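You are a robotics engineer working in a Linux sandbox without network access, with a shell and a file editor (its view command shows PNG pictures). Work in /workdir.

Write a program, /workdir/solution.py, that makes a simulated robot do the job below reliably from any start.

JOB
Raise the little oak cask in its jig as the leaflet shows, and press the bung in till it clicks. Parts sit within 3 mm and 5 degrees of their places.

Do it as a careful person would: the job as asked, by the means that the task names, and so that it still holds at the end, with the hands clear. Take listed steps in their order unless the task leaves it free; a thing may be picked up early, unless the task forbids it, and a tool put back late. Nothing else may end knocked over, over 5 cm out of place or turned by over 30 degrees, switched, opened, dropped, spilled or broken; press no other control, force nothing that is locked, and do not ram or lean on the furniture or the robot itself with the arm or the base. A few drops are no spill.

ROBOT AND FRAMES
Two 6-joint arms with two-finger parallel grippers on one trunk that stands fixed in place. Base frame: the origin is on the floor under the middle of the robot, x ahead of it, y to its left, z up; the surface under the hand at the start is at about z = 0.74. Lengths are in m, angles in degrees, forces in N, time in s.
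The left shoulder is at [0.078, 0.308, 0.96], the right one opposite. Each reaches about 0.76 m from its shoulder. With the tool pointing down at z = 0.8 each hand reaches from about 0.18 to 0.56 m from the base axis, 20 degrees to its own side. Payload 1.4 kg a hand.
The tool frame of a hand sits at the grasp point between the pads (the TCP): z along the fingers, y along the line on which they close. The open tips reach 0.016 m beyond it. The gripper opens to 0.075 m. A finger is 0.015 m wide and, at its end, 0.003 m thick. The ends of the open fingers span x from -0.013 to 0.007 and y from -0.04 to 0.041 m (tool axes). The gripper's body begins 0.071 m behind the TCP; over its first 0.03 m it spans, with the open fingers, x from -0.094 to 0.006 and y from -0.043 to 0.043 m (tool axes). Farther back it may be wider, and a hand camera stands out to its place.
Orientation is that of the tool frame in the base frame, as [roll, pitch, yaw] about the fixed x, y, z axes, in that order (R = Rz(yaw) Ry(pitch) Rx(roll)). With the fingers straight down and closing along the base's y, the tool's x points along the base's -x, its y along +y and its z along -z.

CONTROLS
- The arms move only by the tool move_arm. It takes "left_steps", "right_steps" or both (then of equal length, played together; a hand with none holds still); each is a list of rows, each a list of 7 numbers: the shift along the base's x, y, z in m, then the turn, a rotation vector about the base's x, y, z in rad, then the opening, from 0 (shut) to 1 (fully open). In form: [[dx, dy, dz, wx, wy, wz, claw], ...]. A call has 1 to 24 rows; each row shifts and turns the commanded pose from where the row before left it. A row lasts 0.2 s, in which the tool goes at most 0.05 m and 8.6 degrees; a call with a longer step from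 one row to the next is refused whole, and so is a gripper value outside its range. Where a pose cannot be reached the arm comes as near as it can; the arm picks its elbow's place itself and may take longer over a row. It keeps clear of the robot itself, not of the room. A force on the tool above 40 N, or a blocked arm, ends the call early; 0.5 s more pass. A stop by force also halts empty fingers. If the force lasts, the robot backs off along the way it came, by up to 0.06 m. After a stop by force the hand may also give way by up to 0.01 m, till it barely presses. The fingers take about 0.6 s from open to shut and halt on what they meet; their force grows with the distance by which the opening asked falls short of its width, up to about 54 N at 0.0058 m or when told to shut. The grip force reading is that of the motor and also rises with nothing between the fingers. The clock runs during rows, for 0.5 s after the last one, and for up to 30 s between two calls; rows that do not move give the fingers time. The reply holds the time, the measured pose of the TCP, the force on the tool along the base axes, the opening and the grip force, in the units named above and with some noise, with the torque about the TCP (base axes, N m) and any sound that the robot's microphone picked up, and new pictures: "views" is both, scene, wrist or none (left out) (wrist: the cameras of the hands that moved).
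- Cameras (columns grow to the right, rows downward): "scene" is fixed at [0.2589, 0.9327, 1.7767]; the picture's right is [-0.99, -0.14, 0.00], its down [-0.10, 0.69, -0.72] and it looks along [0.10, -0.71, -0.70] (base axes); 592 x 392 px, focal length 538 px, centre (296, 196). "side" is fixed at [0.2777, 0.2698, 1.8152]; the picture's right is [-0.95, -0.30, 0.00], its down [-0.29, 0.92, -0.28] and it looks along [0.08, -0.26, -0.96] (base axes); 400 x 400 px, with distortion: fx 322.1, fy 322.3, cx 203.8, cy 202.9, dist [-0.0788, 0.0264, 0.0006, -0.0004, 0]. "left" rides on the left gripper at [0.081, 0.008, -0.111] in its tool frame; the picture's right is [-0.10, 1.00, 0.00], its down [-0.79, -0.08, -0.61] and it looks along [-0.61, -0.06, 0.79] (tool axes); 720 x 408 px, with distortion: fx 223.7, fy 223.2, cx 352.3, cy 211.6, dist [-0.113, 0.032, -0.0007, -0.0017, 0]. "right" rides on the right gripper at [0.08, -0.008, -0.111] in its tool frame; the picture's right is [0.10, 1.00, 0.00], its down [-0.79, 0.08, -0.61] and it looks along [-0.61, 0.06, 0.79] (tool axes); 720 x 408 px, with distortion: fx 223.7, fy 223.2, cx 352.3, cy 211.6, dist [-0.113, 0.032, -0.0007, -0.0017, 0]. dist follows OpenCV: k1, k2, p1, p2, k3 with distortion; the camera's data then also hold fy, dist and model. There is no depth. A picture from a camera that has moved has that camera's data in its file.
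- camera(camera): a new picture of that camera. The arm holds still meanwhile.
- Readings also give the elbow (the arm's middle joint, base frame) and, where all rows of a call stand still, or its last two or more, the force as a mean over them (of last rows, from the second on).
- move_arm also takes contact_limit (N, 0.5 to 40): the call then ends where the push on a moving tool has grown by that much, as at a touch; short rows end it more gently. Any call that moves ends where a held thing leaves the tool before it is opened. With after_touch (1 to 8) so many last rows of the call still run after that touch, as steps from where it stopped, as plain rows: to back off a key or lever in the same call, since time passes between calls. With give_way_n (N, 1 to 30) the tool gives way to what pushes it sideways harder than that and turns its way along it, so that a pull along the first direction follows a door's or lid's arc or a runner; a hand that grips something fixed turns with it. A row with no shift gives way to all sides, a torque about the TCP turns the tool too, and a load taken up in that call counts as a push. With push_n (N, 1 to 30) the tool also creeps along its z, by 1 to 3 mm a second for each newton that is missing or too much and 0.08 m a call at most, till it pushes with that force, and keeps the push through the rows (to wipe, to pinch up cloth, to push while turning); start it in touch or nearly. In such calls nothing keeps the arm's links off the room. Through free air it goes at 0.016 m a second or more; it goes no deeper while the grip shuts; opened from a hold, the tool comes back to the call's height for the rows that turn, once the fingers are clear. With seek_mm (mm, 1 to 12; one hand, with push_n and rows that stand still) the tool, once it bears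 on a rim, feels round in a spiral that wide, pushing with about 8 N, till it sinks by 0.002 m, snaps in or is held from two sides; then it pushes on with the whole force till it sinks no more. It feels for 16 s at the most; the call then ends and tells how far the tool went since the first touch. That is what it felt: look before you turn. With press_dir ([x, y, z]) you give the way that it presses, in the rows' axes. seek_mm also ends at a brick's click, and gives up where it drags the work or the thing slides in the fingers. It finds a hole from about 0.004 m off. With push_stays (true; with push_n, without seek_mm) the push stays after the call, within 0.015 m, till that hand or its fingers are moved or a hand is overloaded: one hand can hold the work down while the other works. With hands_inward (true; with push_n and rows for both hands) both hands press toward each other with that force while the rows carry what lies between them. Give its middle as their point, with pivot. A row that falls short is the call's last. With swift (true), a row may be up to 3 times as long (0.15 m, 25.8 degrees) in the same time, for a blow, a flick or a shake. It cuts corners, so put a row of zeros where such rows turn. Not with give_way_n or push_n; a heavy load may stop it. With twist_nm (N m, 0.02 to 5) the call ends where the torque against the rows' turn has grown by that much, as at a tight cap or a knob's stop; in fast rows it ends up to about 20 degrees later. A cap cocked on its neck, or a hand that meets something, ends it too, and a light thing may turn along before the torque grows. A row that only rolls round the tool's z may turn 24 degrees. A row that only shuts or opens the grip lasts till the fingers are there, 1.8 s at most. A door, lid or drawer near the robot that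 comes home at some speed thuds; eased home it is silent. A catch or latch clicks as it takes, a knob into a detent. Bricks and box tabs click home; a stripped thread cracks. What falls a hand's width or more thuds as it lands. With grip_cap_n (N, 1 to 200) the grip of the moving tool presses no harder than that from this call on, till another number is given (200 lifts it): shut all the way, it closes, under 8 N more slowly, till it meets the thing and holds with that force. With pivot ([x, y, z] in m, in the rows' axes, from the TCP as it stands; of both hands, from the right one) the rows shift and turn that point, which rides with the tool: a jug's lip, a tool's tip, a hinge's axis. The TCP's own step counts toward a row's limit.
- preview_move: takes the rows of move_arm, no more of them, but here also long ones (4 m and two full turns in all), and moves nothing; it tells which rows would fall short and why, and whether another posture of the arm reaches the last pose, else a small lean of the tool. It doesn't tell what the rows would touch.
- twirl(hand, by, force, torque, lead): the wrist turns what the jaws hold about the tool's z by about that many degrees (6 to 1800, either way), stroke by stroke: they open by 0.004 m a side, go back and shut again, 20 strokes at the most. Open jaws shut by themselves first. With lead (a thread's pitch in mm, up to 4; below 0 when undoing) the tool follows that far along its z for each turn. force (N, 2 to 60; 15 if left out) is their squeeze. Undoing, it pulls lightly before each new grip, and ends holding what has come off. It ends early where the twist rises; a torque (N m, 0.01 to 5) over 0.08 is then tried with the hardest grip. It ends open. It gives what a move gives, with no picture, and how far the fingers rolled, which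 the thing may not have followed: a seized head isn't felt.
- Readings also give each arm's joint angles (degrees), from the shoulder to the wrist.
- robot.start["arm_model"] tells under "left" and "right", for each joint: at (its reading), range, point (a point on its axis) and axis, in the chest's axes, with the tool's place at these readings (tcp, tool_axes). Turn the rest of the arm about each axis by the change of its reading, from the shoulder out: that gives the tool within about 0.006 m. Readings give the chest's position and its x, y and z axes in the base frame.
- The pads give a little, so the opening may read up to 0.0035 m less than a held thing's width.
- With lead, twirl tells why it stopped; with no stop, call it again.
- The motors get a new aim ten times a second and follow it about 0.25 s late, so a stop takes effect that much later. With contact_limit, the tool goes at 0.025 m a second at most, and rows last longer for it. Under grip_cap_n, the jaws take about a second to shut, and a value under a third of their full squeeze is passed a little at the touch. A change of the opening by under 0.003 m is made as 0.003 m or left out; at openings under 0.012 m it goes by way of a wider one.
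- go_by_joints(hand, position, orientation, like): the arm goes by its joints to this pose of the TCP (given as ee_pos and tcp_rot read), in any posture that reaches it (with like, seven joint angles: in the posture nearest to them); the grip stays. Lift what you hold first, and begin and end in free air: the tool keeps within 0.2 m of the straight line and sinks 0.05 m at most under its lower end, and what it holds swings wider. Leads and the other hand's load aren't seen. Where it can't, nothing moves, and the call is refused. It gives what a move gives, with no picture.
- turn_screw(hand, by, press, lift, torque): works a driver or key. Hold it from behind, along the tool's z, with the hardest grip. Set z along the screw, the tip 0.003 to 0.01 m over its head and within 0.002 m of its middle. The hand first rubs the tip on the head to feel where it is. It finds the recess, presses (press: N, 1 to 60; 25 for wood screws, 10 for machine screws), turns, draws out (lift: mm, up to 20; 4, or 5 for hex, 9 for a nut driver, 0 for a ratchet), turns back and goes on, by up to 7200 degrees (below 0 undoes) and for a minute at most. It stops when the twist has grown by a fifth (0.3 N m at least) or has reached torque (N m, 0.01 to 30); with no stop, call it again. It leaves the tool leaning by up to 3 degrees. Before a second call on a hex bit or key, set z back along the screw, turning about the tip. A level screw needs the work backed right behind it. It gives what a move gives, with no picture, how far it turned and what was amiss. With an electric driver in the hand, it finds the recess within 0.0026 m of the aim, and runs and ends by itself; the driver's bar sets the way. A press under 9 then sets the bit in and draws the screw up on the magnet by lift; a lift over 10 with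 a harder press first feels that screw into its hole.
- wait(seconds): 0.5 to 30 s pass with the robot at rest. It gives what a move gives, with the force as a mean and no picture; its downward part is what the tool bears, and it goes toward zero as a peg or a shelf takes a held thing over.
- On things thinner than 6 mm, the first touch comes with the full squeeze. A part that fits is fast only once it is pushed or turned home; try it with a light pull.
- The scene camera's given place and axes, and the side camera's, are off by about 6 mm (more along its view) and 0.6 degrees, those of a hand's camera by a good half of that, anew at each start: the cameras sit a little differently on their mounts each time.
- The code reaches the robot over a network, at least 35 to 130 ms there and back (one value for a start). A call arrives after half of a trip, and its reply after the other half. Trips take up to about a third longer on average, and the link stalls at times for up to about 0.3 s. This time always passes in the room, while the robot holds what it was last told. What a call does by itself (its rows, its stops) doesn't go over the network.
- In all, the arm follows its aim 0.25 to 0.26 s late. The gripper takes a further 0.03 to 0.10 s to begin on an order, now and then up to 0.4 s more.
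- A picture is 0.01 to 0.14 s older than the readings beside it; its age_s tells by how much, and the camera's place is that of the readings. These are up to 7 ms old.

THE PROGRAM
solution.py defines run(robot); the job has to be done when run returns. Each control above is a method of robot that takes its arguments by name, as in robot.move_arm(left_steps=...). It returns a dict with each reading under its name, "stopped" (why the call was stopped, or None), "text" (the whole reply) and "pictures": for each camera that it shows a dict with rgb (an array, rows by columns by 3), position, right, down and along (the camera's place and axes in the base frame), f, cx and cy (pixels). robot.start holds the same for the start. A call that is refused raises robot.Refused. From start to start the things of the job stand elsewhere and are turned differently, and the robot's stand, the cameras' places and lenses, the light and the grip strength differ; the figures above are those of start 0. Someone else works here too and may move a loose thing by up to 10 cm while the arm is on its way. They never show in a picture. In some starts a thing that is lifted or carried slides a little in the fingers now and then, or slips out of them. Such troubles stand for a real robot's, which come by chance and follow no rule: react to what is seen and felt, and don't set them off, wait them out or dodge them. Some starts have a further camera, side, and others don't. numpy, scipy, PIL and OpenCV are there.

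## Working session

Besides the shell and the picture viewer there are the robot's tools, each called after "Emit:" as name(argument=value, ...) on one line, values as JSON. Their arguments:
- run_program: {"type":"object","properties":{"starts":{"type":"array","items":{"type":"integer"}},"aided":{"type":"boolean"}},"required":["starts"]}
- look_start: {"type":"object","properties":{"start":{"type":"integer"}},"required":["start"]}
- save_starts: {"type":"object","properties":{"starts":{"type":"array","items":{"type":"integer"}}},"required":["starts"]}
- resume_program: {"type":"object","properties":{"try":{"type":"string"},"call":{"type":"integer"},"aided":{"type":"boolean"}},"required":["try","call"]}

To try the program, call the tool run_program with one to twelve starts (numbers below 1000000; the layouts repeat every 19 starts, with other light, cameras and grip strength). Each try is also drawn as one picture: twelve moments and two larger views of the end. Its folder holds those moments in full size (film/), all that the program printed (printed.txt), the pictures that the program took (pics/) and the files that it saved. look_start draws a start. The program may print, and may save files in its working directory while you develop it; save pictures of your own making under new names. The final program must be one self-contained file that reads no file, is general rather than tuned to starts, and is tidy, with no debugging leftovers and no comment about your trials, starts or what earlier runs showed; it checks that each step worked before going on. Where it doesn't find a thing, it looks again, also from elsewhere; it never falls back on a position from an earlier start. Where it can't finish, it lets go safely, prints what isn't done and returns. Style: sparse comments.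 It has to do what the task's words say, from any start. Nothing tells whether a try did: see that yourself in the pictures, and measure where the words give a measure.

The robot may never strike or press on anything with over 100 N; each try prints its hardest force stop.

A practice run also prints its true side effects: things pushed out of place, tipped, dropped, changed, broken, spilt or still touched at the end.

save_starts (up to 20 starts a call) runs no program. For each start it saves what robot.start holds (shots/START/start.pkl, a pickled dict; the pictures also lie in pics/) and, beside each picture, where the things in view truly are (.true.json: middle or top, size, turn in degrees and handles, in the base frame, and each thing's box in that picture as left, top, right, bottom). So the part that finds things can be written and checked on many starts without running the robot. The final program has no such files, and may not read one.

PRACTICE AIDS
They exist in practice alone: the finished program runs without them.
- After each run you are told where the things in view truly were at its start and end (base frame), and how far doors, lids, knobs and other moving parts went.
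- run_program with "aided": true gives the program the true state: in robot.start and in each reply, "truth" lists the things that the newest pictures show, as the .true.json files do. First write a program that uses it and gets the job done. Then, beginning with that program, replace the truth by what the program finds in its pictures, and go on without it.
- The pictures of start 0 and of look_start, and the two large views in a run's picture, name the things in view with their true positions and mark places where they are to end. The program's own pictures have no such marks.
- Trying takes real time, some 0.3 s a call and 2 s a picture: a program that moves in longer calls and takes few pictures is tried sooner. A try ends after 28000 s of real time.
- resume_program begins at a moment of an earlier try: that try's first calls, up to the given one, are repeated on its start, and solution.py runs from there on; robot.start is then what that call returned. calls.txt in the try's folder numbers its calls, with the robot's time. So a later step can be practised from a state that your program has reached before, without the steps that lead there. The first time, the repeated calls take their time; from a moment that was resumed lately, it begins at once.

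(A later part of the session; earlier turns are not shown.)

```bash
cd /workdir && cat src/f_track.py src/g_hand.py
```

```text
def at_origin(p):
    """Turns a shift and turn about the point p into the same motion about the origin."""
    A = np.eye(6)
    A[:3, 3:] = np.cross(p, np.eye(3)).T
    return A


def both(R):
    return np.kron(np.eye(2), R)


def spread(shift_mm, turn_deg):
    return np.r_[np.broadcast_to(shift_mm, 3) * MM, np.radians(np.broadcast_to(turn_deg, 3))]


class Filter:
    """Everything that is estimated, as one vector with its covariance."""

    def __init__(self):
        self.x, self.P = np.zeros(0), np.zeros((0, 0))

    def add(self, sigma):
        n, k = len(self.x), len(sigma)
        self.x, self.P = np.pad(self.x, (0, k)), np.pad(self.P, (0, k))
        self.reset(slice(n, n + k), sigma)
        return slice(n, n + k)

    def reset(self, at, sigma, follows=0):
        """Begins some values anew; their errors may follow those of the others."""
        A = np.eye(len(self.x))
        A[at] = follows
        self.x[at], self.P = 0, A @ self.P @ A.T
        self.loosen(at, sigma)

    def loosen(self, at, sigma):
        self.P[at, at] += np.diag(np.square(sigma))

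    def fade(self, at, keep, sigma):
        self.x[at] *= keep
        self.P[at] *= keep[:, None]
        self.P[:, at] *= keep
        self.loosen(at, sigma * np.sqrt(1 - keep ** 2))


class Thing:
    """A part or fixture. Its pose is kept in the room's frame, or in the tool's while it is held."""

    def __init__(self, est, kind, T, sigma, mesh=None):
        self.est, self.kind, self.mesh = est, kind, mesh or MESH[kind]
        self.rest, self.holder, self.at = T, None, est.add(sigma)
        self.seen, self.shown = 0.0, 0

    @property
    def local(self):
        return nudge(self.rest, self.est.x[self.at])

    @property
    def T(self):
        return self.holder.tool() @ self.local if self.holder else self.local

    def put(self, T, sigma, holder=None, follows=None, level=False):
        """Sets the pose. Its error follows the given motion, but for a level thing's height and tilt."""
        frame, A = holder.tool() if holder else np.eye(4), 0
        if follows is not None:
            A = inv(at_origin(T[:3, 3]) @ both(frame[:3, :3])) @ (follows - holder.motion() if holder else follows)
            A[2:5] *= not level
        self.rest, self.holder = inv(frame) @ T, holder
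        self.est.reset(self.at, sigma, A)

    def shake(self, sigma, pivot=None):
        """Allows for its having moved: about its origin, or about a point given in the frame that it is kept in."""
        B = at_origin(np.zeros(3) if pivot is None else pivot - self.local[:3, 3]) * sigma
        self.est.P[self.at, self.at] += B @ B.T

    def motion(self):
        J = self.holder.motion() if self.holder else np.zeros((6, len(self.est.x)))
        J[:, self.at] = at_origin(self.T[:3, 3]) @ both(self.holder.tool()[:3, :3] if self.holder else np.eye(3))
        return J


class Fingers:
    kind = 'fingers'

    def __init__(self, hand):
        self.mesh, self.T, self.motion = hand_mesh(hand.width), hand.tool(), hand.motion


def pixel_gradient(lens, camera, points, T):
    """How far each edge point moves along its normal for a small motion of its body."""
    X = apply(T, points['X'])
    P = apply(inv(camera), X)
    uv = lens.pixels(P)
    G = np.stack([((lens.pixels(P + 1e-6 * e) - uv) * points['normal']).sum(1) for e in camera[:3, :3]], 1) / 1e-6
    return np.c_[G, np.cross(X, G)], ((uv - points['uv']) * points['normal']).sum(1)


def suit(tone, uv, normal, step, beside):
    return likeness(sample(tone, uv + beside * normal) - sample(tone, uv - beside * normal), step).mean(-1)


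def hunt(picture, camera, mesh, start, half, step=0.003, few=50):
    """The best shift of a mesh on a level plane, up to half each way, and how well it suits the picture there."""
    points = Scene(picture.lens, camera, [(mesh, start)]).outline(0)
    if len(points['X']) < 12:
        return 0.0, start
    points = select(points, np.linspace(0, len(points['X']) - 1, few).astype(int))
    span = np.arange(-half, half + step / 2, step)
    shifts = box(span, span, [0])
    X = apply(inv(camera) @ start, points['X']) + (shifts @ camera[:3, :3])[:, None]
    merit = suit(picture.tone, picture.lens.pixels(X.astype('f4')), points['normal'], points['step'], 2)
    return merit.max(), pose(shifts[merit.argmax()]) @ start


def search(est, hand, picture, things, others=()):
    """Moves the estimate, as far as the first thing's place is in doubt, to where the edges suit the picture best."""
    camera, rng = hand.camera(), np.random.default_rng(0)
    scene = Scene(picture.lens, camera, [(b.mesh, b.T) for b in list(things) + list(others)])
    motions = [thing.motion() - hand.camera_motion() for thing in things]
    w, U = np.linalg.eigh(motions[0] @ est.P @ motions[0].T)
    basis = est.P @ motions[0].T @ U / np.sqrt(w + 1e-12)
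    found = []
    for i, (thing, J) in enumerate(zip(things, motions)):
        points = scene.outline(i, 4.0)
        X = apply(thing.T, points['X'])
        shifts = [J[:3] @ b + np.cross(J[3:] @ b, X) for b in basis.T]
        found.append((apply(inv(camera), X), np.stack(shifts, 1) @ camera[:3, :3], points['normal'], points['step']))
    X, shifts, normal, step = map(np.concatenate, zip(*found))
    if len(X) < 10:
        return 0.0
    tries, width = np.zeros((1, 6)), 1.3
    for count, beside, few in ((3000, 4, 120), (1200, 3, 200), (600, 2, 300), (300, 1.5, 300)):
        k = slice(None, None, len(X) // few + 1)
        tries = np.r_[tries, tries[rng.integers(len(tries), size=count)] + width * rng.normal(size=(count, 6))]
        uv = picture.lens.pixels(X[k] + np.tensordot(tries, shifts[k], (1, 1)))
        tone = cv2.GaussianBlur(picture.tone, (0, 0), beside / 3)
        merit = suit(tone, uv, normal[k], step[k], beside) - 0.002 * (tries ** 2).sum(1)
        tries, width = tries[np.argsort(-merit)[:count // 60]], width * 0.35
    est.x = est.x + basis @ tries[0]
    return merit.max()


def align(est, hand, picture, things, others=(), rough=False):
    """Corrects the estimate so that the things' edges lie on the picture's; the others only hide them."""
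    x0, P = est.x.copy(), est.P
    if rough:
        search(est, hand, picture, things, others)
    for limit in (7, 4, 2.5, 2):
        bodies = list(things) + list(others)
        camera = hand.camera()
        scene = Scene(picture.lens, camera, [(b.mesh, b.T) for b in bodies])
        found, widest = [], 0
        for i, thing in enumerate(things):
            points = scene.outline(i)
            thing.points, thing.shown, thing.seen = points, len(points['X']), 0.0
            if thing.shown > 5:
                J = thing.motion() - hand.camera_motion()
                G = pixel_gradient(picture.lens, camera, points, thing.T)[0]
                doubt = np.sqrt(np.percentile(np.einsum('ni,ij,nj->n', G, J @ P @ J.T, G), 80))
                reach = min(limit, 2 + 2.5 * doubt)
                offset, suits = picture.edges(points, reach)
                thing.seen = np.average(np.minimum(2 * suits, 1) * (np.abs(offset) < 1.3), weights=points['border'] + 0.1)
                found.append((thing, J, G, offset, suits * np.where(points['lone'], 1, 0.3), reach))
        step, total = np.zeros(len(x0)), np.zeros_like(P)
        for scale in (0.7, 0.4, 0.3):
            total, pull = np.zeros_like(P), np.zeros(len(x0))
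            for thing, J, G, offset, weight, reach in found:
                w = weight / (1 + ((offset - G @ (J @ step)) / (scale * reach)) ** 2) ** 2 / (0.5 + 0.15 * reach) ** 2
                A = at_origin(thing.T[:3, 3]) * spread(0.12, 0.1)
                H = G.T @ (G * w[:, None])
                soften = inv(np.eye(6) + H @ A @ A.T)
                total += J.T @ soften @ H @ J
                pull += J.T @ soften @ G.T @ (w * offset)
            step = np.linalg.solve(np.eye(len(x0)) + P @ total, P @ pull + x0 - est.x)
        est.x = est.x + step
    after = np.linalg.solve(np.eye(len(x0)) + P @ total, P)
    est.P = (after + after.T) / 2
MASSES = np.array([1.0, 0.45, 0.4, 0.6])
SAG = np.array([0, 0.04, 0, 0.22, 0.18, 0])
SLOP = np.array([0.09, 0.07, 0.07, 0.1, 0.08, 0.1])


class Hand(Arm):
    """An arm whose true place is learnt from its camera: joint offsets, sag, its stand and the camera's seat."""

    def __init__(self, robot, name, est):
        super().__init__(robot, name)
        self.est, self.held = est, None
        self.mount = inv(self.aim) @ camera_pose(robot.start['pictures'][name])
        self.offset, self.sag, self.slop, self.stand, self.tip, self.seat = (est.add(np.array(sigma)) for sigma in (
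            [0.6, 0.9, 0.6, 3, 1.5, 3], [0, 0.04, 0.06, 0.15, 0.12, 0], SLOP,
            spread([13, 4, 5], [0.3, 0.8, 0]), spread(1, 0), spread(2.6, 0.3)))
        cube = apply(self.mount, box((-0.012, 0.012), (-0.012, 0.012), (-0.024, 0)))
        self.body = BODY + [Solid(cube)]

    def read(self, reply):
        before = self.motor
        super().read(reply)
        moved = np.maximum(np.abs(self.motor - before) - 0.1, 0)
        self.est.fade(self.slop, np.exp(-moved / 15 - moved.sum() / 60 - 0.01), SLOP)

    def torque(self, q):
        """Rough torque of the arm's own weight about each joint."""
        T, p, axes = self.chain.frames(q)
        wrist = apply(T, self.chain.wrist)
        middles = np.array([(p[2] + p[3]) / 2, (p[3] + wrist) / 2, wrist, apply(T, (-0.04, 0, -0.1))])
        carried = np.arange(6)[:, None] <= np.arange(2, 6)
        levers = ((middles - p[:, None]) * (MASSES * carried)[..., None]).sum(1)
        return (np.cross(levers, (0, 0, -9.81)) * axes).sum(1)

    def errors(self):
        """What is to be added to the joint angles, and the poses that go before and after the chain."""
        x, foot = self.est.x, pose(self.chain.point[0])
        angles = x[self.offset] + x[self.slop] + (SAG + x[self.sag]) * self.torque(self.q)
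        return angles, foot @ twist(x[self.stand]) @ inv(foot), twist(x[self.tip])

    def tool(self, q=None):
        angles, before, after = self.errors()
        return before @ self.chain.fk((self.q if q is None else q) + angles) @ after

    def solve(self, T):
        angles, before, after = self.errors()
        return self.chain.ik(inv(before) @ T @ inv(after)) - angles

    def camera(self):
        return self.tool() @ self.mount @ twist(self.est.x[self.seat])

    def motion(self):
        """How the tool moves with each estimated value."""
        J, T = np.zeros((6, len(self.est.x))), self.tool()
        angles, before, _ = self.errors()
        joints = at_origin(before[:3, 3]) @ both(before[:3, :3]) @ self.chain.jacobian(self.q + angles, np.zeros(3))
        J[:, self.offset], J[:, self.slop], J[:, self.sag] = joints, joints, joints * self.torque(self.q)
        J[:, self.stand], J[:, self.tip] = at_origin(self.chain.point[0]), at_origin(T[:3, 3]) @ both(T[:3, :3])
        return J

    def camera_motion(self):
        J, T = self.motion(), self.camera()
        J[:, self.seat] = at_origin(T[:3, 3]) @ both(T[:3, :3])
        return J

    def through(self, *poses, step=0.008, **options):
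        """Goes along straight lines from pose to pose, in rows of about that length."""
        path = []
        for a, b in zip((self.tool(),) + poses, poses):
            v = gap(a, b)
            path += list(self.solve(nudge(a, v * eased(int(max(norm(v[:3]) / step, norm(v[3:]) / 0.04)) + 2)[:, None])))
        if self.chain.margin(np.array(path)).min() < 0.3:
            raise Halted('a pose was out of reach')
        return self.follow(path, **options)

    def trim(self, goal, weights, at=np.eye(4), tries=6):
        """Taps the joints till the weighted miss of a frame that rides with the tool is below one.

        Returns the number of taps.
        """
        choices = (np.arange(1, 64)[:, None] >> np.arange(6)) & 1
        for taps in range(tries):
            miss = weights @ gap(self.tool() @ at, goal)
            J = weights @ self.chain.jacobian(self.q, (self.chain.fk(self.q) @ at)[:3, 3])
            A = J * choices[:, None]
            steps = np.linalg.solve(A.transpose(0, 2, 1) @ A + 0.2 * np.eye(6), (miss @ A)[..., None])[..., 0]
            scatter = choices * (SCATTER + 0.15 * np.abs(steps)) * norm(J, axis=0)
            left = norm(miss - steps @ J.T, axis=1)
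            cost = np.where(left < 0.75 * norm(miss), left ** 2 + 0.5 * (scatter ** 2).sum(1), np.inf)
            if norm(miss) < 1 or cost.min() == np.inf:
                return taps
            step = steps[cost.argmin()] * choices[cost.argmin()]
            self.tap(step / max(np.abs(step).max() / 2, 1))
        return tries

    def dip(self, at, depth):
        """The motion that lowers a frame by the shoulder joint alone, and that joint's turn."""
        v = self.chain.jacobian(self.q, (self.chain.fk(self.q) @ at)[:3, 3])[:, 1]
        return v * -depth / v[2], np.eye(6)[1] * -depth / v[2]


def eased(count):
    t = np.linspace(0, 1, count + 1)[1:]
    return 0.5 * t + 0.5 * t * t * (3 - 2 * t)
```

```bash
cd /workdir && cat src/h_room.py src/i_bench.py src/j_move.py
```

```text
class Solid:
    """A convex piece of the hand or of what it holds, in the tool's frame."""

    def __init__(self, points):
        hull = ConvexHull(points)
        self.corners = hull.points[hull.vertices]
        self.planes = np.unique(hull.equations.round(5), axis=0).astype('f4')
        self.middle = self.corners.mean(0)
        self.size = norm(self.corners - self.middle, axis=1).max()

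    def distance(self, tools, points, far):
        """How far it is from the table and from the points at each pose of the tool; below zero it cuts them."""
        out = np.minimum((tools[:, 2, :3] @ self.corners.T).min(1) + tools[:, 2, 3] - TABLE_Z, far)
        middle = tools[:, :3, :3] @ self.middle + tools[:, :3, 3]
        i, j = np.nonzero(cdist(middle, points) < self.size + far)
        local = np.einsum('nab,na->nb', tools[i, :3, :3], points[j] - tools[i, :3, 3])
        np.minimum.at(out, i, (local @ self.planes[:, :3].T + self.planes[:, 3]).max(1))
        return out


def finger_solids(width, first=0):
    outline = finger_outline(width)
    return [Solid(outline[a:b].reshape(-1, 3) * (1, side, 1)) for a, b in [(0, 3), (2, 4), (3, 5)][first:]
            for side in (1, -1)]


BODY = [Solid(box(*np.array(spans) * MM)) for spans in [
    ((-94, 13), (-57, 57), (-105, -57)), ((-82, -6), (-40, 40), (-215, -105)), ((-10, 88), (-14, 14), (-127, -111))]]


def crust(things):
    """Points on the things, about 5 mm apart, for the hand to keep clear of."""
    points = np.vstack([apply(t.T, t.mesh.dots) for t in things] + [np.zeros((1, 3))])
    return points[points[:, 2] > TABLE_Z + 0.006]


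def clearance(solids, tools, points, far=0.03):
    tools = np.reshape(tools, (-1, 4, 4))
    return np.min([s.distance(tools, points, far) for s in solids], 0)


def skeleton(chain, q):
    """Points along the forearm, the hand and its camera."""
    T, joints, _ = chain.frames(q)
    ends = [joints[..., 2, :], joints[..., 3, :]] + [T[..., :3, :3] @ p + T[..., :3, 3] for p in np.array(
        [(-0.044, 0, -0.19), (-0.044, 0, -0.08), (0, 0, -0.02), (0.05, 0, -0.118)])]
    return np.stack([a + (b - a) * t for a, b in zip(ends, ends[1:]) for t in (0.25, 0.5, 0.75, 1)], -2)


def between(a, b, step):
    n = int(np.ceil(np.abs(b - a).max() / step)) + 1
    return a + (b - a) * np.linspace(0, 1, n + 1)[1:, None]
KIT = {'jig': 1, 'rack': 2, 'head': 1, 'bottom': 1, 'small hoop': 2, 'large hoop': 2, 'bung': 1}
LOOSE = ('head', 'bottom', 'small hoop', 'large hoop', 'bung')
YAWS = {'jig': range(-40, 50, 20), 'rack': (-3, 0, 3)}


def rib_turn(picture, camera, T):
    """The turn that lines the bottom up with the way its rib and grain run in the picture."""
    span = np.arange(-27, 28) * MM
    X = box(span, span, [0.026]).reshape(len(span), len(span), 3)
    gx, gy = np.gradient(sample(picture.tone, picture.lens.pixels(apply(inv(camera) @ T, X)))[..., 0])
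    return np.angle(((gx + 1j * gy) ** 2)[norm(X[..., :2], axis=2) < 0.027].sum(), deg=True) / 2


def in_sight(picture, camera, thing):
    """Whether the thing lies in the picture and shows a fair part of its outline."""
    inside = picture.lens.inside(picture.lens.pixels(apply(inv(camera) @ thing.T, thing.mesh.dots)), 2)
    alone = Scene(picture.lens, camera, [(thing.mesh, thing.T)]).outline(0)
    return inside.mean() > 0.8 and thing.shown > max(0.4 * len(alone['X']), 10)


class Failed(Exception):
    """The job cannot go on."""


class Bench:
    """Both hands and all things on the table, as far as they are known."""

    def __init__(self, robot):
        self.est, self.things = Filter(), []
        self.left, self.right = Hand(robot, 'left', self.est), Hand(robot, 'right', self.est)

    def other(self, hand):
        return self.left if hand is self.right else self.right

    def all(self, kind):
        return [thing for thing in self.things if thing.kind == kind]

    def hiding(self, hand, things=()):
        return [Fingers(hand), Fingers(self.other(hand))] + [t for t in self.things if t not in things]

    def look(self, hand, rough=False):
        """Takes a picture and brings everything in it up to date."""
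        picture = hand.photo()
        self.update(hand, picture, self.things, rough)
        return picture

    def update(self, hand, picture, things, rough=False):
        align(self.est, hand, picture, things, self.hiding(hand, things), rough)

    def vacant(self, mesh, T, but=None):
        """Whether a thing could lie there, given the others on the table."""
        own = ConvexHull(apply(T, mesh.dots)[:, :2])
        for other in self.things:
            if other is not but and not other.holder:
                inside = (apply(other.T, other.mesh.dots)[:, :2] @ own.equations[:, :2].T + own.equations[:, 2]).max(1)
                if inside.min() < -0.012 or norm((other.T - T)[:2, 3]) < 0.04:
                    return False
        return True

    def find(self, hand, picture, kind, around, tiles, thing=None):
        """Looks for a thing of that kind on the table near a place; a known one is moved to where it is found."""
        camera, mesh = hand.camera(), STOCKED if kind == 'rack' else MESH[kind]
        height = TABLE_Z + JIG_HEIGHT * (kind == 'jig')
        offsets = box(*[(np.arange(n) - (n - 1) / 2) * 0.11 for n in tiles], [0])
        found = [hunt(picture, camera, mesh, pose(np.r_[around, height] + offset, turn('z', yaw)), 0.055)
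                 for offset in offsets for yaw in YAWS.get(kind, [0])]
        found = [T for merit, T in sorted(found, key=lambda f: -f[0]) if merit > 0.33 and self.vacant(mesh, T, thing)]
        for T in found[:3]:
            yaws = range(-8, 9, 2) if kind in YAWS else [rib_turn(picture, camera, T) if kind == 'bottom' else 0]
            T = max((hunt(picture, camera, mesh, T @ pose(R=turn('z', yaw)), 0.004, 0.001, 200) for yaw in yaws),
                    key=lambda f: f[0])[1]
            options = [('long rack', PITCH / 2), ('long rack', -PITCH / 2), ('short rack', 0)]
            for name, shift in options if kind == 'rack' else [(kind, 0)]:
                saved = self.est.x.copy(), self.est.P.copy()
                new = self.suppose(name, T @ pose((0, shift, 0)))
                self.update(hand, picture, new + [t for t in self.things if t is not thing])
                in_view = all(in_sight(picture, hand.camera(), t) for t in new)
                if in_view and min(t.seen for t in new) > (0.45 if kind == 'rack' else 0.6):
                    if thing:
                        thing.put(new[0].T, np.zeros(6), follows=new[0].motion())
                    else:
                        self.things += new
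                    return True
                self.est.x, self.est.P = saved
                if not in_view:
                    break
        return False

    def suppose(self, kind, T):
        things = [Thing(self.est, kind, T, spread([40, 40, 0], [0, 0, 5]))]
        for slot in SLOTS.get(kind, []):
            things.append(Thing(self.est, 'stave', T @ slot, np.zeros(6)))
            things[-1].put(T @ slot, spread([1, 1, 0.2], [0.3, 0.6, 2]), follows=things[0].motion())
        return things

    def missing(self):
        return [kind for kind, count in KIT.items() if sum(kind in t.kind for t in self.things) < count]

    def scan(self, hand, picture):
        """Adds the parts of the kit that a picture shows."""
        align(self.est, hand, picture, [Fingers(hand)], rough=True)
        if self.things:
            self.update(hand, picture, self.things, rough=True)
            self.things = [t for t in self.things
                           if t.kind not in LOOSE or t.seen > 0.3 or not in_sight(picture, hand.camera(), t)]
        for kind in self.missing():
            while kind in self.missing() and self.find(hand, picture, kind, (0.49, hand.tool()[1, 3]), (4, 3)):
                pass
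            if not self.things:
                return
ROOM = 0.018


def grasp(top, yaw, lean, depth):
    """Tool pose with the pads centred on the point top and reaching that far below it."""
    outline = finger_outline(0)
    corners = np.r_[outline[2::-1, 0], outline[:3, 1]] @ downward(0, lean).T
    edge = np.vstack([np.linspace(a, b, 30) for a, b in zip(corners, corners[1:])])
    level = edge[:, 2].min() + depth
    touching = edge[edge[:, 2] <= level, 0]
    return pose(top, turn('z', yaw)) @ pose((-(touching.min() + touching.max()) / 2, 0, -level), downward(0, lean))


class Mover(Bench):
    """Plans and makes the moves through free air."""

    def obstacles(self, but=None):
        return crust([t for t in self.things if t is not but and not t.holder])

    def strain(self, hand, tools, width, points, tight=0.005):
        """How awkward each tool pose is: near the end of the arm's reach or near things. Infinite if it cannot be."""
        shape, tools = tools.shape[:-2], tools.reshape(-1, 4, 4)
        q = hand.solve(tools)
        slack = np.nan_to_num([(hand.chain.margin(q) - 2) / 10, (q[:, 2] - 19) / 20, (78 - abs(q[:, 4] - 90)) / 25,
                               q[:, 0] * 0 + 1, q[:, 0] * 0 + 1], nan=-1)
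        ok = slack.min(0) > 0
        if ok.any():
            slack[3, ok] = clearance(finger_solids(width), tools[ok], points, tight) / tight
            slack[4, ok] = (clearance(hand.body, tools[ok], points, 0.02) - 0.004) / 0.014
        cost = (np.maximum(1 - slack, 0) ** 2).sum(0) + 0.05 * ((q[:, 4] - 90) ** 2 + 0.3 * q[:, 5] ** 2) / 50 ** 2
        return np.where(slack.min(0) > 0, cost, np.inf).reshape(shape)

    def route(self, hand, goal):
        """Postures to pass through so that the hand and its load keep clear of everything."""
        solids = hand.body + finger_solids(max(hand.width, hand.opening))
        if hand.held:
            solids.append(Solid(apply(hand.held.local, hand.held.mesh.dots)))
        points, other = self.obstacles(), self.other(hand)
        bones, ends, rng = skeleton(other.chain, other.q), np.array([hand.q, goal]), np.random.default_rng(0)

        def room(path):
            apart = cdist(skeleton(hand.chain, path).reshape(-1, 3), bones).reshape(len(path), -1).min(1)
            return np.minimum(clearance(solids, hand.tool(path), points, ROOM + 0.002), apart - 0.11)

        def free(a, b, wanted):
            path = between(a, b, 1.5)
            need = (at_ends - 0.002 + 0.0007 * np.abs(path[:, None] - ends).max(2)).min(1)
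            return (room(path) > np.minimum(need, wanted)).all()

        def exits(q, wanted):
            moves = rng.uniform(-1, 1, (300, 6)) * [0.09, 0.08, 0.08, 0.25, 0.25, 0.25] + [-0.06, 0, 0.07, 0, 0, 0]
            tools = nudge(hand.tool(q), moves * rng.uniform(0.15, 1.5, (300, 1)))
            near = hand.solve(tools)
            near = np.r_[[q], near[(hand.chain.margin(near) > 3) & (near[:, 2] > 20) & (tools[:, 0, 3] > 0.24)][:90]]
            return near[room(near) > wanted][:30]

        at_ends = room(ends)
        for wanted in ROOM, 0.7 * ROOM, 0.45 * ROOM:
            if free(*ends, wanted):
                return ends
            nodes = np.vstack([ends] + [exits(q, wanted) for q in ends])
            length, tried = cdist(*[nodes * [2, 2, 1.5, 1, 1, 0.5]] * 2) + 8, np.eye(len(nodes), dtype=bool)
            for _ in range(400):
                way, before = [1], dijkstra(length, indices=0, return_predecessors=True)[1]
                while way[0] > 0:
                    way.insert(0, before[way[0]])
                if way[0] < 0:
                    break
                for a, b in zip(way, way[1:]):
                    if not (tried[a, b] or free(nodes[a], nodes[b], wanted)):
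                        length[a, b] = length[b, a] = np.inf
                        break
                    tried[a, b] = True
                else:
                    return nodes[way]
        raise Halted('no clear way')

    def travel(self, hand, T, **options):
        goal = hand.solve(T)
        if hand.chain.margin(goal) < 1:
            raise Halted('a pose was out of reach')
        way, path = self.route(hand, goal), []
        for a, b in zip(way, way[1:]):
            if np.abs(b - a).max() > 0:
                length = norm(np.diff(hand.tool(between(a, b, 3))[:, :3, 3], axis=0), axis=1).sum()
                path += list(a + (b - a) * eased(int(max(length / 0.028, np.abs(b - a).max() / 5.5)) + 3)[:, None])
        if path:
            hand.follow(path, learn=True, **options)

    def park(self, hand):
        shoulder = hand.chain.point[0]
        T = pose(shoulder + (0.25, 0.4 * shoulder[1], 0.1), downward(60 * shoulder[1], 12))
        if norm(gap(hand.tool(), T)[:3]) > 0.05:
            self.travel(hand, T, rest=0)

    def view(self, hand, at, distance, heading=0, elevation=60):
        """Goes to where the hand's camera has a clear sight of a point, from about that direction."""
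        options = box(range(-90, 91, 10), range(35, 86, 5), (12, 20, 28), np.array([0.85, 1, 1.15]) * distance)
        tools = np.array([pose(at - d * downward(h, 90 - e)[:, 2], downward(h, 90 - e - up)) for h, e, up, d in options])
        tools = tools @ pose(-hand.mount[:3, 3])
        wanted = (((options - (heading, elevation, 20, distance)) / (60, 25, 25, 0.4 * distance)) ** 2).sum(1)
        cost = wanted + self.strain(hand, tools, OPEN, self.obstacles(), 0.025)
        self.travel(hand, tools[cost.argmin()])

    def survey(self):
        """Looks the table over till the whole kit is found, from other sides where the first looks do not do."""
        for hand in self.left, self.right:
            self.park(hand)
        for turn_by, elevation, x in (0, 62, 0.45), (20, 72, 0.5), (-20, 60, 0.4), (0, 80, 0.58):
            for hand, places in (self.right, (-0.06, -0.26, -0.44)), (self.left, (0.02, 0.18, 0.33)):
                for y in places:
                    heading = turn_by + 90 * (y - hand.chain.point[0, 1])
                    self.view(hand, np.array([x, y, TABLE_Z]), 0.42, heading, elevation)
                    self.scan(hand, hand.photo())
                self.park(hand)
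            if not self.missing():
                return
        raise Failed('could not find: ' + ', '.join(self.missing()))
```

```bash
cd /workdir && cat src/k_grip.py src/l_job.py
```

```text
class Ways:
    """Ways out of a seat: for each, a few poses of the thing from seated to free, and its drawback."""

    def __init__(self, poses, drawback=0):
        self.poses, self.drawback = np.array(poses), np.zeros(len(poses)) + drawback


def level_ways(yaws, *heights):
    return Ways([[pose((0, 0, h * MM), turn('z', yaw)) for h in (0,) + heights] for yaw in yaws])


def within(T, shift_mm, turn_deg):
    """Weights that make a miss of the given size along the axes of T count as one."""
    return both(T[:3, :3].T) / spread(shift_mm, turn_deg)[:, None]


def offset(seat, T):
    """Shift in mm and turn in degrees of a pose against its seat, along the seat's axes."""
    return gap(np.eye(4), inv(seat) @ T) / spread(1, 1)


class Hold:
    """How a kind of thing is held: the possible tool poses on it, the opening to come with, and the squeeze."""

    def __init__(self, grips, drawback, opening, width, force):
        self.grips, self.drawback = np.array(grips), np.array(drawback)
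        self.opening, self.width, self.force = opening * MM, width * MM, force


class Handler(Mover):
    """Takes things up and sets them down."""

    def effort(self, hand, seat, ways, grips, opening, points):
        """For each grip, the strain of the best of the ways, and which way that is."""
        cost = self.strain(hand, (seat @ ways.poses)[:, :, None] @ grips, opening, points).max(1)
        cost += ways.drawback[:, None]
        return cost.min(0), cost.argmin(0)

    def reach(self, hand, thing, way, grip, opening):
        """Comes over a thing with the fingers open; tells whether the thing is still there."""
        hand.opening = opening
        self.travel(hand, thing.T @ way[-1] @ grip)
        thing.shake(spread([1, 1, 0], [0, 0, 1]))
        self.look(hand)
        return thing.seen > 0.3

    def settle(self, hand, goal, tolerance, at=np.eye(4), rounds=3):
        """Looks and trims till a frame that rides with the tool is at goal()."""
        for _ in range(rounds):
            self.look(hand)
            if not hand.trim(goal(), tolerance, at):
                return
        self.look(hand)

    def take(self, hand, thing, way, grip, hold):
        """Grips the thing below the hand and lifts it along a way; tells whether the hand has it."""
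        def goal():
            return thing.T @ way[0] @ grip

        hand.through(raised(goal(), 0.017))
        self.settle(hand, lambda: raised(goal(), 0.017), within(goal(), [3, 2.5, 3], 2), rounds=1)
        hand.through(goal())
        self.settle(hand, goal, within(thing.T, [1.5, 1.5, 0.8], 1.5), rounds=2)
        seat, miss = thing.T, offset(hand.tool(), goal()) * [1, 0, 1, 0, 1, 0]
        hand.relax()
        hand.fingers(0, grip_cap_n=hold.force)
        hand.fingers(0)
        note('grip', thing.kind, miss, hand.width)
        if abs(hand.width - hold.width) > 0.0035:
            return False
        hand.held = thing
        thing.put(hand.tool() @ twist(miss * spread(1, 1)) @ inv(grip), np.zeros(6), hand)
        thing.shake(spread([1.5, 0.7, 1], [1.5, 1.5, 2]), np.zeros(3))
        hand.through(*(seat @ way[1:] @ inv(thing.local)))
        return self.holding(hand, hold)

    def holding(self, hand, hold):
        thing = hand.held
        thing.shake(spread(0.5, 1), np.zeros(3))
        self.look(hand)
        note('held', thing.kind, thing.seen, thing.shown, hand.width, gap(np.eye(4), inv(thing.local)) / spread(1, 1))
        return abs(hand.width - hold.width) < 0.0035 and thing.seen > 0.4

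    def release(self, hand, opening, sigma):
        thing = hand.held
        hand.relax()
        hand.fingers(opening)
        T, motion = thing.T, thing.motion()
        hand.held = None
        thing.put(T, sigma, follows=motion)

    def enter(self, hand, goal, tolerance, lead, depth):
        """Lines the held thing up at goal(), then lowers it by the shoulder alone.

        The shoulder moves it on an arc, which is laid so that the thing is in line after sinking by lead.
        """
        at = hand.held.local
        drift = hand.dip(at, lead)[0] * [1, 1, 0, 0, 0, 0]
        for _ in range(4):
            self.look(hand)
            if not hand.trim(nudge(goal(), -drift), tolerance, hand.held.local):
                break
        note('hover', offset(goal(), nudge(hand.held.T, drift)))
        hand.follow(hand.q + np.outer([0.33, 0.67, 1], hand.dip(at, depth)[1]))
        hand.held.shake(spread(0.2, 0.3), np.zeros(3))
        self.look(hand)
        note('dipped', offset(goal(), hand.held.T))
AROUND = range(0, 360, 10)
RECESS = 0.006
ORDER = [20, 60, 340, 300, 260, 100, 220, 140, 180]


def pinch(radius, height, depth):
    options = box((90, -90), range(10, 51, 5))
    return Hold([grasp((radius * MM, 0, height * MM), side, lean, depth * MM) for side, lean in options],
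                0.1 * ((options[:, 1] - 25) / 20) ** 2, 22, 1, 54)


def across(top, depth, opening, width, force, leans, sides=(90, -90)):
    options = box(sides, leans)
    return Hold([grasp(np.array(top) * MM, side, lean, depth * MM) for side, lean in options],
                0.1 * ((options[:, 1] - 25) / 20) ** 2, opening, width, force)


LOW = {'small hoop': pinch(53, 16, 12), 'large hoop': pinch(58, 14, 10.5),
       'bottom': across((0, 0, 34), 11, 75, 63, 30, range(10, 51, 5), (0, 180))}
STAVE = across((-0.6, 0, 140), 13, 22, 8.7, 40, range(20, 55, 3))


def rack_ways():
    options = box((0, 2, 4, 5), (0, 6))
    middle = pose((0, 0, 0.025))
    return Ways([[raised(middle @ pose(R=turn('y', tilt + more * h / 55)) @ inv(middle), h * MM) for h in (0, 22, 55)]
                 for tilt, more in options], (options[:, 0] / 7) ** 2 + options[:, 1] / 200)


def slot_ways(azimuth):
    """Ways into a slot of the ring, keeping away from the neighbours that stand by then."""
    behind, beyond = ((azimuth + step) % 360 in ORDER[:ORDER.index(azimuth)] for step in (40, -40))
    away = beyond - behind
    sides = [-1, 0, 1] if not (behind or beyond) else sorted({0, away})
    rolls = sorted({(s * a, s * b) for s in sides for a, b in ((0, 0), (0, 7), (2, 10), (4, 14))})
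    tilts = [(0, 0), (0, 6)] + ([] if behind and beyond else [(-2, -6), (-3.5, -9)] if not away else [(-1.5, -4)])
    poses, drawback = [], []
    for (roll, high_roll), (tilt, high_tilt) in product(rolls, tilts):
        aside = away * (1.5 - 0.35 * 2.44 * min(tilt, 0))
        poses.append([pose(np.array(p) * MM, turn('xy', (-r, t))) for p, r, t in (
            ((0, 0, abs(roll) * 0.24), roll, tilt),
            ((0, aside, 20), roll + 0.25 * (high_roll - roll), tilt),
            ((-1 + 5 * (behind and beyond), 3 * aside + 6 * away, 62), high_roll, high_tilt))])
        drawback.append((roll / 6) ** 2 + (tilt / 5) ** 2 + (abs(high_roll) + abs(high_tilt)) / 150)
    return Ways(poses, drawback)


class Cooper(Handler):
    def __init__(self, robot):
        super().__init__(robot)
        self.fitted, self.ring = {}, {}

    @property
    def jig(self):
        return self.all('jig')[0]

    def spare(self, kind):
        used = list(self.fitted.values()) + list(self.ring.values())
        return [thing for thing in self.all(kind) if thing not in used]

    def fetch(self, things, hold, ways_out, seat, ways_in, bias):
        """Chooses a thing, a hand and a grip that suit both the taking and the placing, and takes the thing up."""
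        plans = []
        for hand in self.left, self.right:
            placing = self.effort(hand, seat, ways_in, hold.grips, hold.opening, self.obstacles())[0] + hold.drawback
            grips = hold.grips[np.isfinite(placing)]
            for thing in things if len(grips) else []:
                taking, ways = self.effort(hand, thing.T, ways_out, grips, hold.opening, self.obstacles(thing))
                cost = taking + placing[np.isfinite(placing)] + bias(hand, thing)
                plans.append((cost.min(), hand, thing, ways_out.poses[ways[cost.argmin()]], grips[cost.argmin()]))
        cost, hand, thing, way, grip = min(plans, key=lambda plan: plan[0], default=[np.inf] * 5)
        if cost == np.inf:
            raise Failed('no way to take a part to its place')
        note('plan', cost, hand.name, thing.kind, thing.T[:3, 3], 'lean', np.degrees(np.arccos(-grip[2, 2])), offset(np.eye(4), way[0]))
        self.park(self.other(hand))
        swing = norm((way[0] @ grip - pose(R=way[0][:3, :3]) @ grip)[:3, 3]) * 5.6
        if not self.reach(hand, thing, way, grip, hold.opening + 2 * swing):
            raise Failed('moved')
        if not self.take(hand, thing, way, grip, hold):
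            raise Failed('not held')
        return hand

    def bring(self, hand, hold, seat, ways):
        """Carries the held thing to the mouth of the best way into its seat, and returns that way."""
        thing = hand.held
        cost, best = self.effort(hand, seat(), ways, inv(thing.local)[None], hold.opening, self.obstacles())
        way = ways.poses[best[0]]
        note('way', cost, *[offset(np.eye(4), T) for T in way])
        self.travel(hand, seat() @ way[-1] @ inv(thing.local))
        if not self.holding(hand, hold):
            raise Failed('lost')
        return way

    def lay(self, name, kind, height, yaws, hover, top, lead, depth, tolerance):
        """Lays a hoop or the bottom in the jig."""
        def seat():
            return self.jig.T @ pose((0, 0, height))

        hold, ways = LOW[kind], level_ways(yaws, hover, top)
        hand = self.fetch(self.spare(kind), hold, level_ways(yaws, 20, 45), seat(), ways, lambda h, t: h is self.right)
        thing = hand.held
        way = self.bring(hand, hold, seat, ways)
        hand.through(seat() @ way[1] @ inv(thing.local))
        self.enter(hand, lambda: seat() @ way[1], within(seat(), [tolerance, tolerance, 1.5], 1.2), lead * MM, depth * MM)
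        hand.through(raised(seat(), -0.003) @ way[0] @ inv(thing.local))
        thing.shake(spread(0.5, 1), np.zeros(3))
        self.look(hand)
        note('down', offset(seat() @ way[0], thing.T))
        self.release(hand, hold.opening, spread(1.5, 1.5))
        hand.through(raised(hand.tool(), 0.03 + top * MM / 2))
        self.look(hand)
        note('laid', thing.seen, offset(seat() @ way[0], thing.T))
        self.fitted[name] = thing

    def slot(self, azimuth):
        return self.jig.T @ pose(polar(RING, azimuth), turn('z', azimuth))

    def prospects(self, azimuth):
        """For each spare stave, how hard the later slots are to fill with the others."""
        staves, later = self.spare('stave'), ORDER[ORDER.index(azimuth) + 1:]
        cost, points = np.full((len(later), len(staves)), 3.0), crust([self.jig])
        for hand in self.left, self.right:
            taking = np.array([self.effort(hand, t.T, rack_ways(), STAVE.grips, 0.02, points)[0] for t in staves])
            for row, slot in zip(cost, later):
                placing = self.effort(hand, self.slot(slot), slot_ways(slot), STAVE.grips, 0.02, points)[0]
                row[:] = np.minimum(row, (taking + placing).min(1))
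        others = (np.delete(cost, k, 1) for k in range(len(staves)))
        return {t: rest[linear_sum_assignment(rest)].sum() for t, rest in zip(staves, others)}

    def stand(self, azimuth):
        def seat():
            return self.slot(azimuth)

        def groove():
            shift = np.mean([offset(seat(), self.fitted[name].T)[0] + RING / MM for name in ('foot hoop', 'bottom')])
            return seat() @ pose(((shift - 0.5) * MM, 0, 0))

        ways, prospects = slot_ways(azimuth), self.prospects(azimuth)
        hand = self.fetch(self.spare('stave'), STAVE, rack_ways(), seat(), ways, lambda h, t: prospects[t])
        thing = hand.held
        way = self.bring(hand, STAVE, seat, ways)
        hand.through(groove() @ way[1] @ inv(thing.local))
        self.enter(hand, lambda: groove() @ way[1], within(seat(), [0.5, 1.2, 1.2], [1.2, 1, 1.5]), 0.005, 0.013)
        if offset(seat(), thing.T)[2] > 12:
            raise Failed('stuck')
        hand.through(raised(groove(), -0.002) @ way[0] @ inv(thing.local))
        thing.shake(spread(0.3, 0.5), np.zeros(3))
        self.look(hand)
        note('down', offset(seat(), thing.T))
        self.release(hand, STAVE.opening, spread([0.7, 0.7, 1], 2))
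        hand.through(raised(hand.tool(), 0.02))
        self.look(hand)
        note('stood', azimuth, thing.seen, offset(seat(), thing.T))
        self.ring[azimuth] = thing

    def steps(self):
        yield self.survey, ()
        yield self.lay, ('foot hoop', 'small hoop', 0, AROUND, 41, 62, 5, 10, 1.5)
        yield self.lay, ('bottom', 'bottom', -RECESS, (0, 180), 11, 35, 6, 11, 0.6)
        yield self.lay, ('waist hoop', 'large hoop', LEDGE, AROUND, 14, 30, 8, 12, 1.2)
        for azimuth in ORDER:
            yield self.stand, (azimuth,)
```

```bash
cd /workdir && cat see.py t7.py dev.py fake.py world.py zv.py mk.py; cat ba.py | head -120
```

```text
# see.py run calls [focus kind[:dz] | -] [f] [cols] [nodraw]
from zv import *
class Un(pickle.Unpickler):
    robot=None
    def find_class(s,m,n): return globals()[n] if n in globals() and m.split('.')[0] not in('numpy','builtins','scipy') else super().find_class(m,n)
    def persistent_load(s,k): return None if k in('robot','reply') else MESH[k]
def folder(r): return glob.glob(f'runs/{r}*')[0]
def state(r,k): return Un(open(f'{folder(r)}/state{k}.pkl','rb')).load()[1]
def shots(r):
    S,L,N=pickle.load(open(folder(r)+'/log.pkl','rb'));return {s[0]:s for s in S},L,N
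def picture(r,n,h,S):
    fs=sorted(glob.glob(f'{folder(r)}/pics/*_{h}.png'));fs=[f for f in fs if '/000_' not in f];ns=[k for k in S if S[k][1]==h];return pic(fs[len(fs)-len(ns)+ns.index(n)])
def bodies(s):
    th=[]
    for k,T,*_ in s[5]: th.append(Still(MESH[k],T));th[-1].kind=k
    f=Still(hand_mesh(s[4]),s[3]);f.kind='fingers';return th+[f]
if __name__=='__main__':
    a=sys.argv+[None]*5;r=a[1];S,L,N=shots(r);ims=[];cols=int(a[5] or 3)
    for n in eval('['+a[2]+']'):
        n=max(k for k in S if k<=n);s=S[n];p=picture(r,n,s[1],S);th=bodies(s)
        if a[3] in(None,'-'):
            sc=Scene(Lens(p),s[2],[(t.mesh,t.T) for t in th])
            for i,t in enumerate(th): t.points=sc.outline(i)
            im=overlay(p,th[:-1],1.0)
        else:
            k,_,d=a[3].partition(':');T=s[3] if k=='tool' else next(t[1] for t in s[5] if t[4]) if k=='held' else min((t[1] for t in s[5] if t[0].startswith(k)),key=lambda T:norm((T-s[3])[:3,3]))
            d=eval(d or '0');im=zoomed(p,s[2],th,apply(T,np.array(d if np.ndim(d) else (0,0,d))*MM),float(a[4] or 700),draw=not a[6])
        cv2.putText(im,str(n),(4,16),0,.6,(0,255,0),2);ims.append(im)
    grid(ims,cols)
from world import *
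np.set_printoptions(precision=1)
class Dry(Cooper):
    def park(s,h): pass
    def reach(s,hand,thing,way,grip,opening): s.plan=(hand,thing,way,grip);return True
    def take(s,*a): return True
def note(*a): print(*['%.2f'%v if isinstance(v,float) else (v*1e3 if isinstance(v,np.ndarray) and len(v)==3 else v) for v in a])
import dev;dev.note=note
for dx,j4,j6 in eval(sys.argv[1]):
    print('=====',dx);b=make(0,Dry,dx=dx,j4=j4,j6=j6)
    for f,a in list(b.steps())[1:]:
        t=time.time()
        if f==b.lay:
            name,kind,height,yaws,hover,top=a[:6];seat=b.jig.T@pose((0,0,height));ways=level_ways(yaws,hover,top);hold=LOW[kind]
            b.fetch(b.spare(kind),hold,level_ways(yaws,20,45),seat,ways,lambda h,t:h is b.right);b.fitted[name]=b.plan[1]
        else:
            az=a[0];seat=b.slot(az);hold=STAVE;ways=slot_ways(az);pr=b.prospects(az)
            try: b.fetch(b.spare('stave'),STAVE,rack_ways(),seat,ways,lambda h,t:pr[t]-min(pr.values()))
            except Failed: print('FAILED',az);continue
            b.ring[az]=b.plan[1]
        hand,thing,way,grip=b.plan;c,k=b.effort(hand,seat,ways,grip[None],hold.opening,b.obstacles(thing));w=ways.poses[k[0]]
        print('   ->',a[0],c,[offset(np.eye(4),T)[3:].round(0).tolist() for T in w],hand.solve(seat@w@grip)[:,2].round(0),round(time.time()-t,1))
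        thing.put(seat@(w[0] if f==b.lay else np.eye(4)),np.zeros(6))
import glob,pickle,time,json,sys,os
def _load(*names):
    for f in sorted(glob.glob('/workdir/src/*.py')):
        if os.path.basename(f)[0] in names: exec(compile(open(f).read(),f,'exec'),globals())
_load(*os.environ.get('PARTS','abcdefghijklmnopqrs'))
np.set_printoptions(precision=3,suppress=True,linewidth=200)
def load(i): return pickle.load(open(f'/workdir/shots/{i}/start.pkl','rb'))
def truth(i): return json.load(open(f'/workdir/shots/{i}/pics/000_scene.true.json'))['things']
def pic(path):
    p=json.load(open(path.replace('.png','.json'))); p['rgb']=cv2.imread(path)[...,::-1].copy(); return p
def chest(s): return pose(s['chest position'],Rot.from_matrix(np.array(s['chest axes']).T).as_matrix())
def note(*a): print(*a)
# kinematics-only stand-in for the robot, to catch mistakes before a real try
from dev import *
class Fake:
    class Refused(Exception): pass
    def __init__(s,i):
        s.start=load(i);s.last=dict(s.start);s.T={h:pose(s.start[h+'_ee_pos'],turn('xyz',s.start[h+'_tcp_rot'])) for h in('left','right')};s.n=0
    def move_arm(s,**k):
        s.n+=1;s.last=dict(s.last)
        for h in s.T:
            for r in k.get(h+'_steps',[]): s.T[h]=nudge(s.T[h],np.array(r[:6]));s.last[h+'_width']=r[6]*.075
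            s.last[h+'_ee_pos']=s.T[h][:3,3].copy();s.last[h+'_tcp_rot']=Rot.from_matrix(s.T[h][:3,:3]).as_euler('xyz',degrees=True)
        return s.last
    def camera(s,camera): return s.last
    def wait(s,**k): return s.last
    go_by_joints=wait
# a Mover filled from the truth, for planning tests
from aim import *
class R:
    def __init__(s,st): s.start=st
YS=[.092,.148,.204,.26,.316,-.192,-.248,-.304,-.36]
def make(i,cls=None,robot=None,dx=0,j4=0,j6=0):
    b=(cls or Mover)(robot or R(load(i)));z=np.zeros(6)
    b.things=[Thing(b.est,'jig',pose((.5405,-.05,.7555)),z),Thing(b.est,'long rack',pose((.5094,.204,.74)),z),Thing(b.est,'short rack',pose((.5094,-.276,.74)),z)]+[Thing(b.est,'stave',pose((.5104,y,.748),turn('z',180)),z) for y in YS]
    b.things+=[Thing(b.est,t['name'].replace('cask ',''),pose((*t['centre'][:2],.74),turn('z',t['yaw']+90)),z) for t in truth(i) if 'stave' not in t['name']]
    for h in b.left,b.right:
        b.est.x[h.stand][:]=[dx,0,-.001,0,-.015,0];b.est.x[h.offset][:]=[0,.7,0,j4,0,j6]
    return b
from calib import *
def zoomed(p,cam,th,at,f=1000,size=(480,400),draw=True):
    pc=Picture(p);L=pc.lens;z=apply(inv(cam),at);z/=norm(z);x=np.cross(z,cam[2,:3]);x/=norm(x);R=np.c_[x,np.cross(z,x),z]
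    g=np.mgrid[:size[1],:size[0]];X=np.stack([(g[1]-size[0]/2)/f,(g[0]-size[1]/2)/f,g[0]*0+1],-1)@R.T
    m=L.pixels(X).astype('f4');im=cv2.remap(p['rgb'],m[...,0],m[...,1],cv2.INTER_LANCZOS4)[...,::-1].astype('f4');im=(255*(im/np.percentile(im,99.5)).clip(0,1)**.8).astype('u1')
    sc=Scene(L,cam,[(t.mesh,t.T) for t in th])
    for i,t in enumerate(th):
        if not draw or getattr(t,'kind','')=='fingers': continue
        o=sc.outline(i)
        if len(o['X']):
            d,s=pc.edges(o,2);P=apply(inv(cam)@t.T,o['X'])@R;uv=P[:,:2]/P[:,2:]*f+np.array(size)/2
            for u,ok in zip(uv,(s>.3)&(abs(d)<1.3)):
                if abs(u).max()<2000: cv2.circle(im,tuple(np.round(u*8).astype(int)),9,(255,0,0) if ok else (0,0,255),-1,16,3)
    return im
if __name__=='__main__':
  ims=[]
  for s,h,k in [(3,'right',17),(14,'right',19),(9,'left',21),(1,'left',17),(2,'right',19),(12,'right',17)]:
    st,LOG,NOTE=logs(f'009_start{s}');C=pickle.load(open(f'cal_{s}.pkl','rb'));n=[n for n in NOTE if n[0]=='shot' and n[1]==h][k];p=LOG[n[2]][2]['pictures'][h];cam=C[h][2][k]['T']
    th=[t for t in loose(Filter(),truth(s)) if t.kind=='large hoop'];t=min(th,key=lambda t:norm(t.T[:3,3]-cam[:3,3]));ims.append(zoomed(p,cam,[t],t.T[:3,3]))
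  grid(ims,3)
import sys,glob
# mk.py letters extra files...
fs=[f for f in sorted(glob.glob('src/*.py')) if f[4] in sys.argv[1]]+sys.argv[2:]
open('solution.py','w').write('\n\n'.join(open(f).read() for f in fs))
from geo import *
from lib import pic
import pickle,time,json,sys
np.set_printoptions(precision=2,suppress=True,linewidth=200)
def edges(img,o,reach):
    off=np.arange(-reach-1.5,reach+1.6,.5);v=across(img,o,off);s=np.linalg.norm(v[:,3:]-v[:,:-3],axis=2)
    return peak(s,(off[3:]+off[:-3])/2,reach*.7)
def ba(P,free,poses,build,reaches,prior=.003,creases=True,fixpose=False,verbose=True,masks=None):
    """build(P,f)-> list of (name, piecesfn result, T_world); pieces cached by name"""
    pics={f:pic(f) for f in poses};imgs={f:cv2.GaussianBlur(p['rgb'].astype('f4'),(0,0),.6) for f,p in pics.items()}
    P0=dict(P);unit=np.array([50. if abs(P[k])>2 or k.endswith('_deg') else 1. for k in free]);eps=1e-5*unit*np.where(unit>1,20,1)
    for reach in reaches:
        variants=[build(P)]+[build({**P,k:P[k]+e}) for k,e in zip(free,eps)]
        meshes={n:Mesh(*pc) for n,pc in variants[0][0].items()}
        Vs=[{n:np.vstack([p[0] for p in pc]) for n,pc in v[0].items()} for v in variants]
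        data={}
        for f,T in poses.items():
            L=Lens(pics[f]);bod=[v[1](f) for v in variants];C=inv(T)
            sc=Scene(L,[(meshes[n],C@B) for n,B in bod[0]]+(masks(f) if masks else []));rows=[]
            for i,(n,B) in enumerate(bod[0]):
                o=sc.outline(i,creases=creases,spacing=2.5)
                if not len(o['X']): continue
                d,hh=edges(imgs[f],o,reach);w=np.clip((hh-2)/12,0,1)*np.where(o['rim'],1,.7)
                e=meshes[n].E[o['edge']];W=apply(B,o['X']);Xc=apply(C,W)
                res=lambda X:((L.pixels(X)-o['uv'])*o['normal']).sum(1)
                Gd=np.stack([res(Xc+1e-6*a)/1e-6 for a in np.eye(3)],1)
                Jp=np.c_[-Gd,-np.cross(Xc,Gd)]
                Jg=np.stack([((apply(C@b[i][1],V[n][e[:,0]]*(1-o['t'])+V[n][e[:,1]]*o['t'])-Xc)*Gd).sum(1)/ep for V,b,ep in zip(Vs[1:],bod[1:],eps)],1)
                rows.append((Jp,Jg,d,w))
            data[f]=[np.concatenate(x) for x in zip(*rows)]
        dg=np.zeros(len(free));dp={f:np.zeros(6) for f in poses};sig=prior*unit*np.where(unit>1,20,1)
        for it in range(6):
            H=np.diag(1/sig**2);b=np.array([P0[k]-P[k] for k in free])/sig**2;keep={};rs=[]
            for f,(Jp,Jg,d,w) in data.items():
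                r=d-Jp@dp[f]-Jg@dg;W=w/(1+(r/(reach*.2 if it else reach))**2)/4;rs.append(r[w>.5])
                A=inv(Jp.T@(Jp*W[:,None])+np.eye(6)*(1e16 if fixpose else 1e3));B=Jp.T@(Jg*W[:,None]);a=Jp.T@(W*d)
                H+=Jg.T@(Jg*W[:,None])-B.T@A@B;b+=Jg.T@(W*d)-B.T@A@a;keep[f]=A,B,a
            dg=np.linalg.solve(H,b);dp={f:A@(a-B@dg) for f,(A,B,a) in keep.items()}
        for k,x in zip(free,dg): P[k]+=x
        for f in poses: poses[f]=poses[f]@twist(dp[f])
        if verbose: print(reach,'med',np.median(np.abs(np.concatenate(rs))).round(3),end='; ')
    sd=np.sqrt(np.diag(inv(H)));print()
    print(' '.join(f'{k}={P[k]*(1000 if u==1 else 1):.2f}({s*(1000 if u==1 else 1):.2f})' for k,s,u in zip(free,sd,unit)))
    return P
def show(P,poses,build,fs,sc=1.3,crop=None,masks=None,cols=2,out='v/a.png'):
    ms,bf=build(P);ms={n:Mesh(*p) for n,p in ms.items()};ims=[]
    for k,f in enumerate(fs):
        p=pic(f);b=bf(f);s=Scene(Lens(p),[(ms[n],inv(poses[f])@B) for n,B in b]+(masks(f) if masks else []))
        im=draw((255*(p['rgb']/255)**.7).astype('u1'),[(s.outline(i,creases=True)['uv'],(0,0,255) if i==0 else (255,0,0)) for i in range(len(b))],sc)
        if crop: c=(np.array(crop[k])*sc).astype(int);im=im[c[1]:c[3],c[0]:c[2]]
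        ims.append(im)
    h=max(i.shape[0] for i in ims);w=max(i.shape[1] for i in ims)
    ims=[cv2.copyMakeBorder(i,0,h-i.shape[0],0,w-i.shape[1],0) for i in ims]
    while len(ims)%cols: ims.append(ims[0]*0)
    cv2.imwrite(out,np.vstack([np.hstack(ims[k:k+cols]) for k in range(0,len(ims),cols)]))
```

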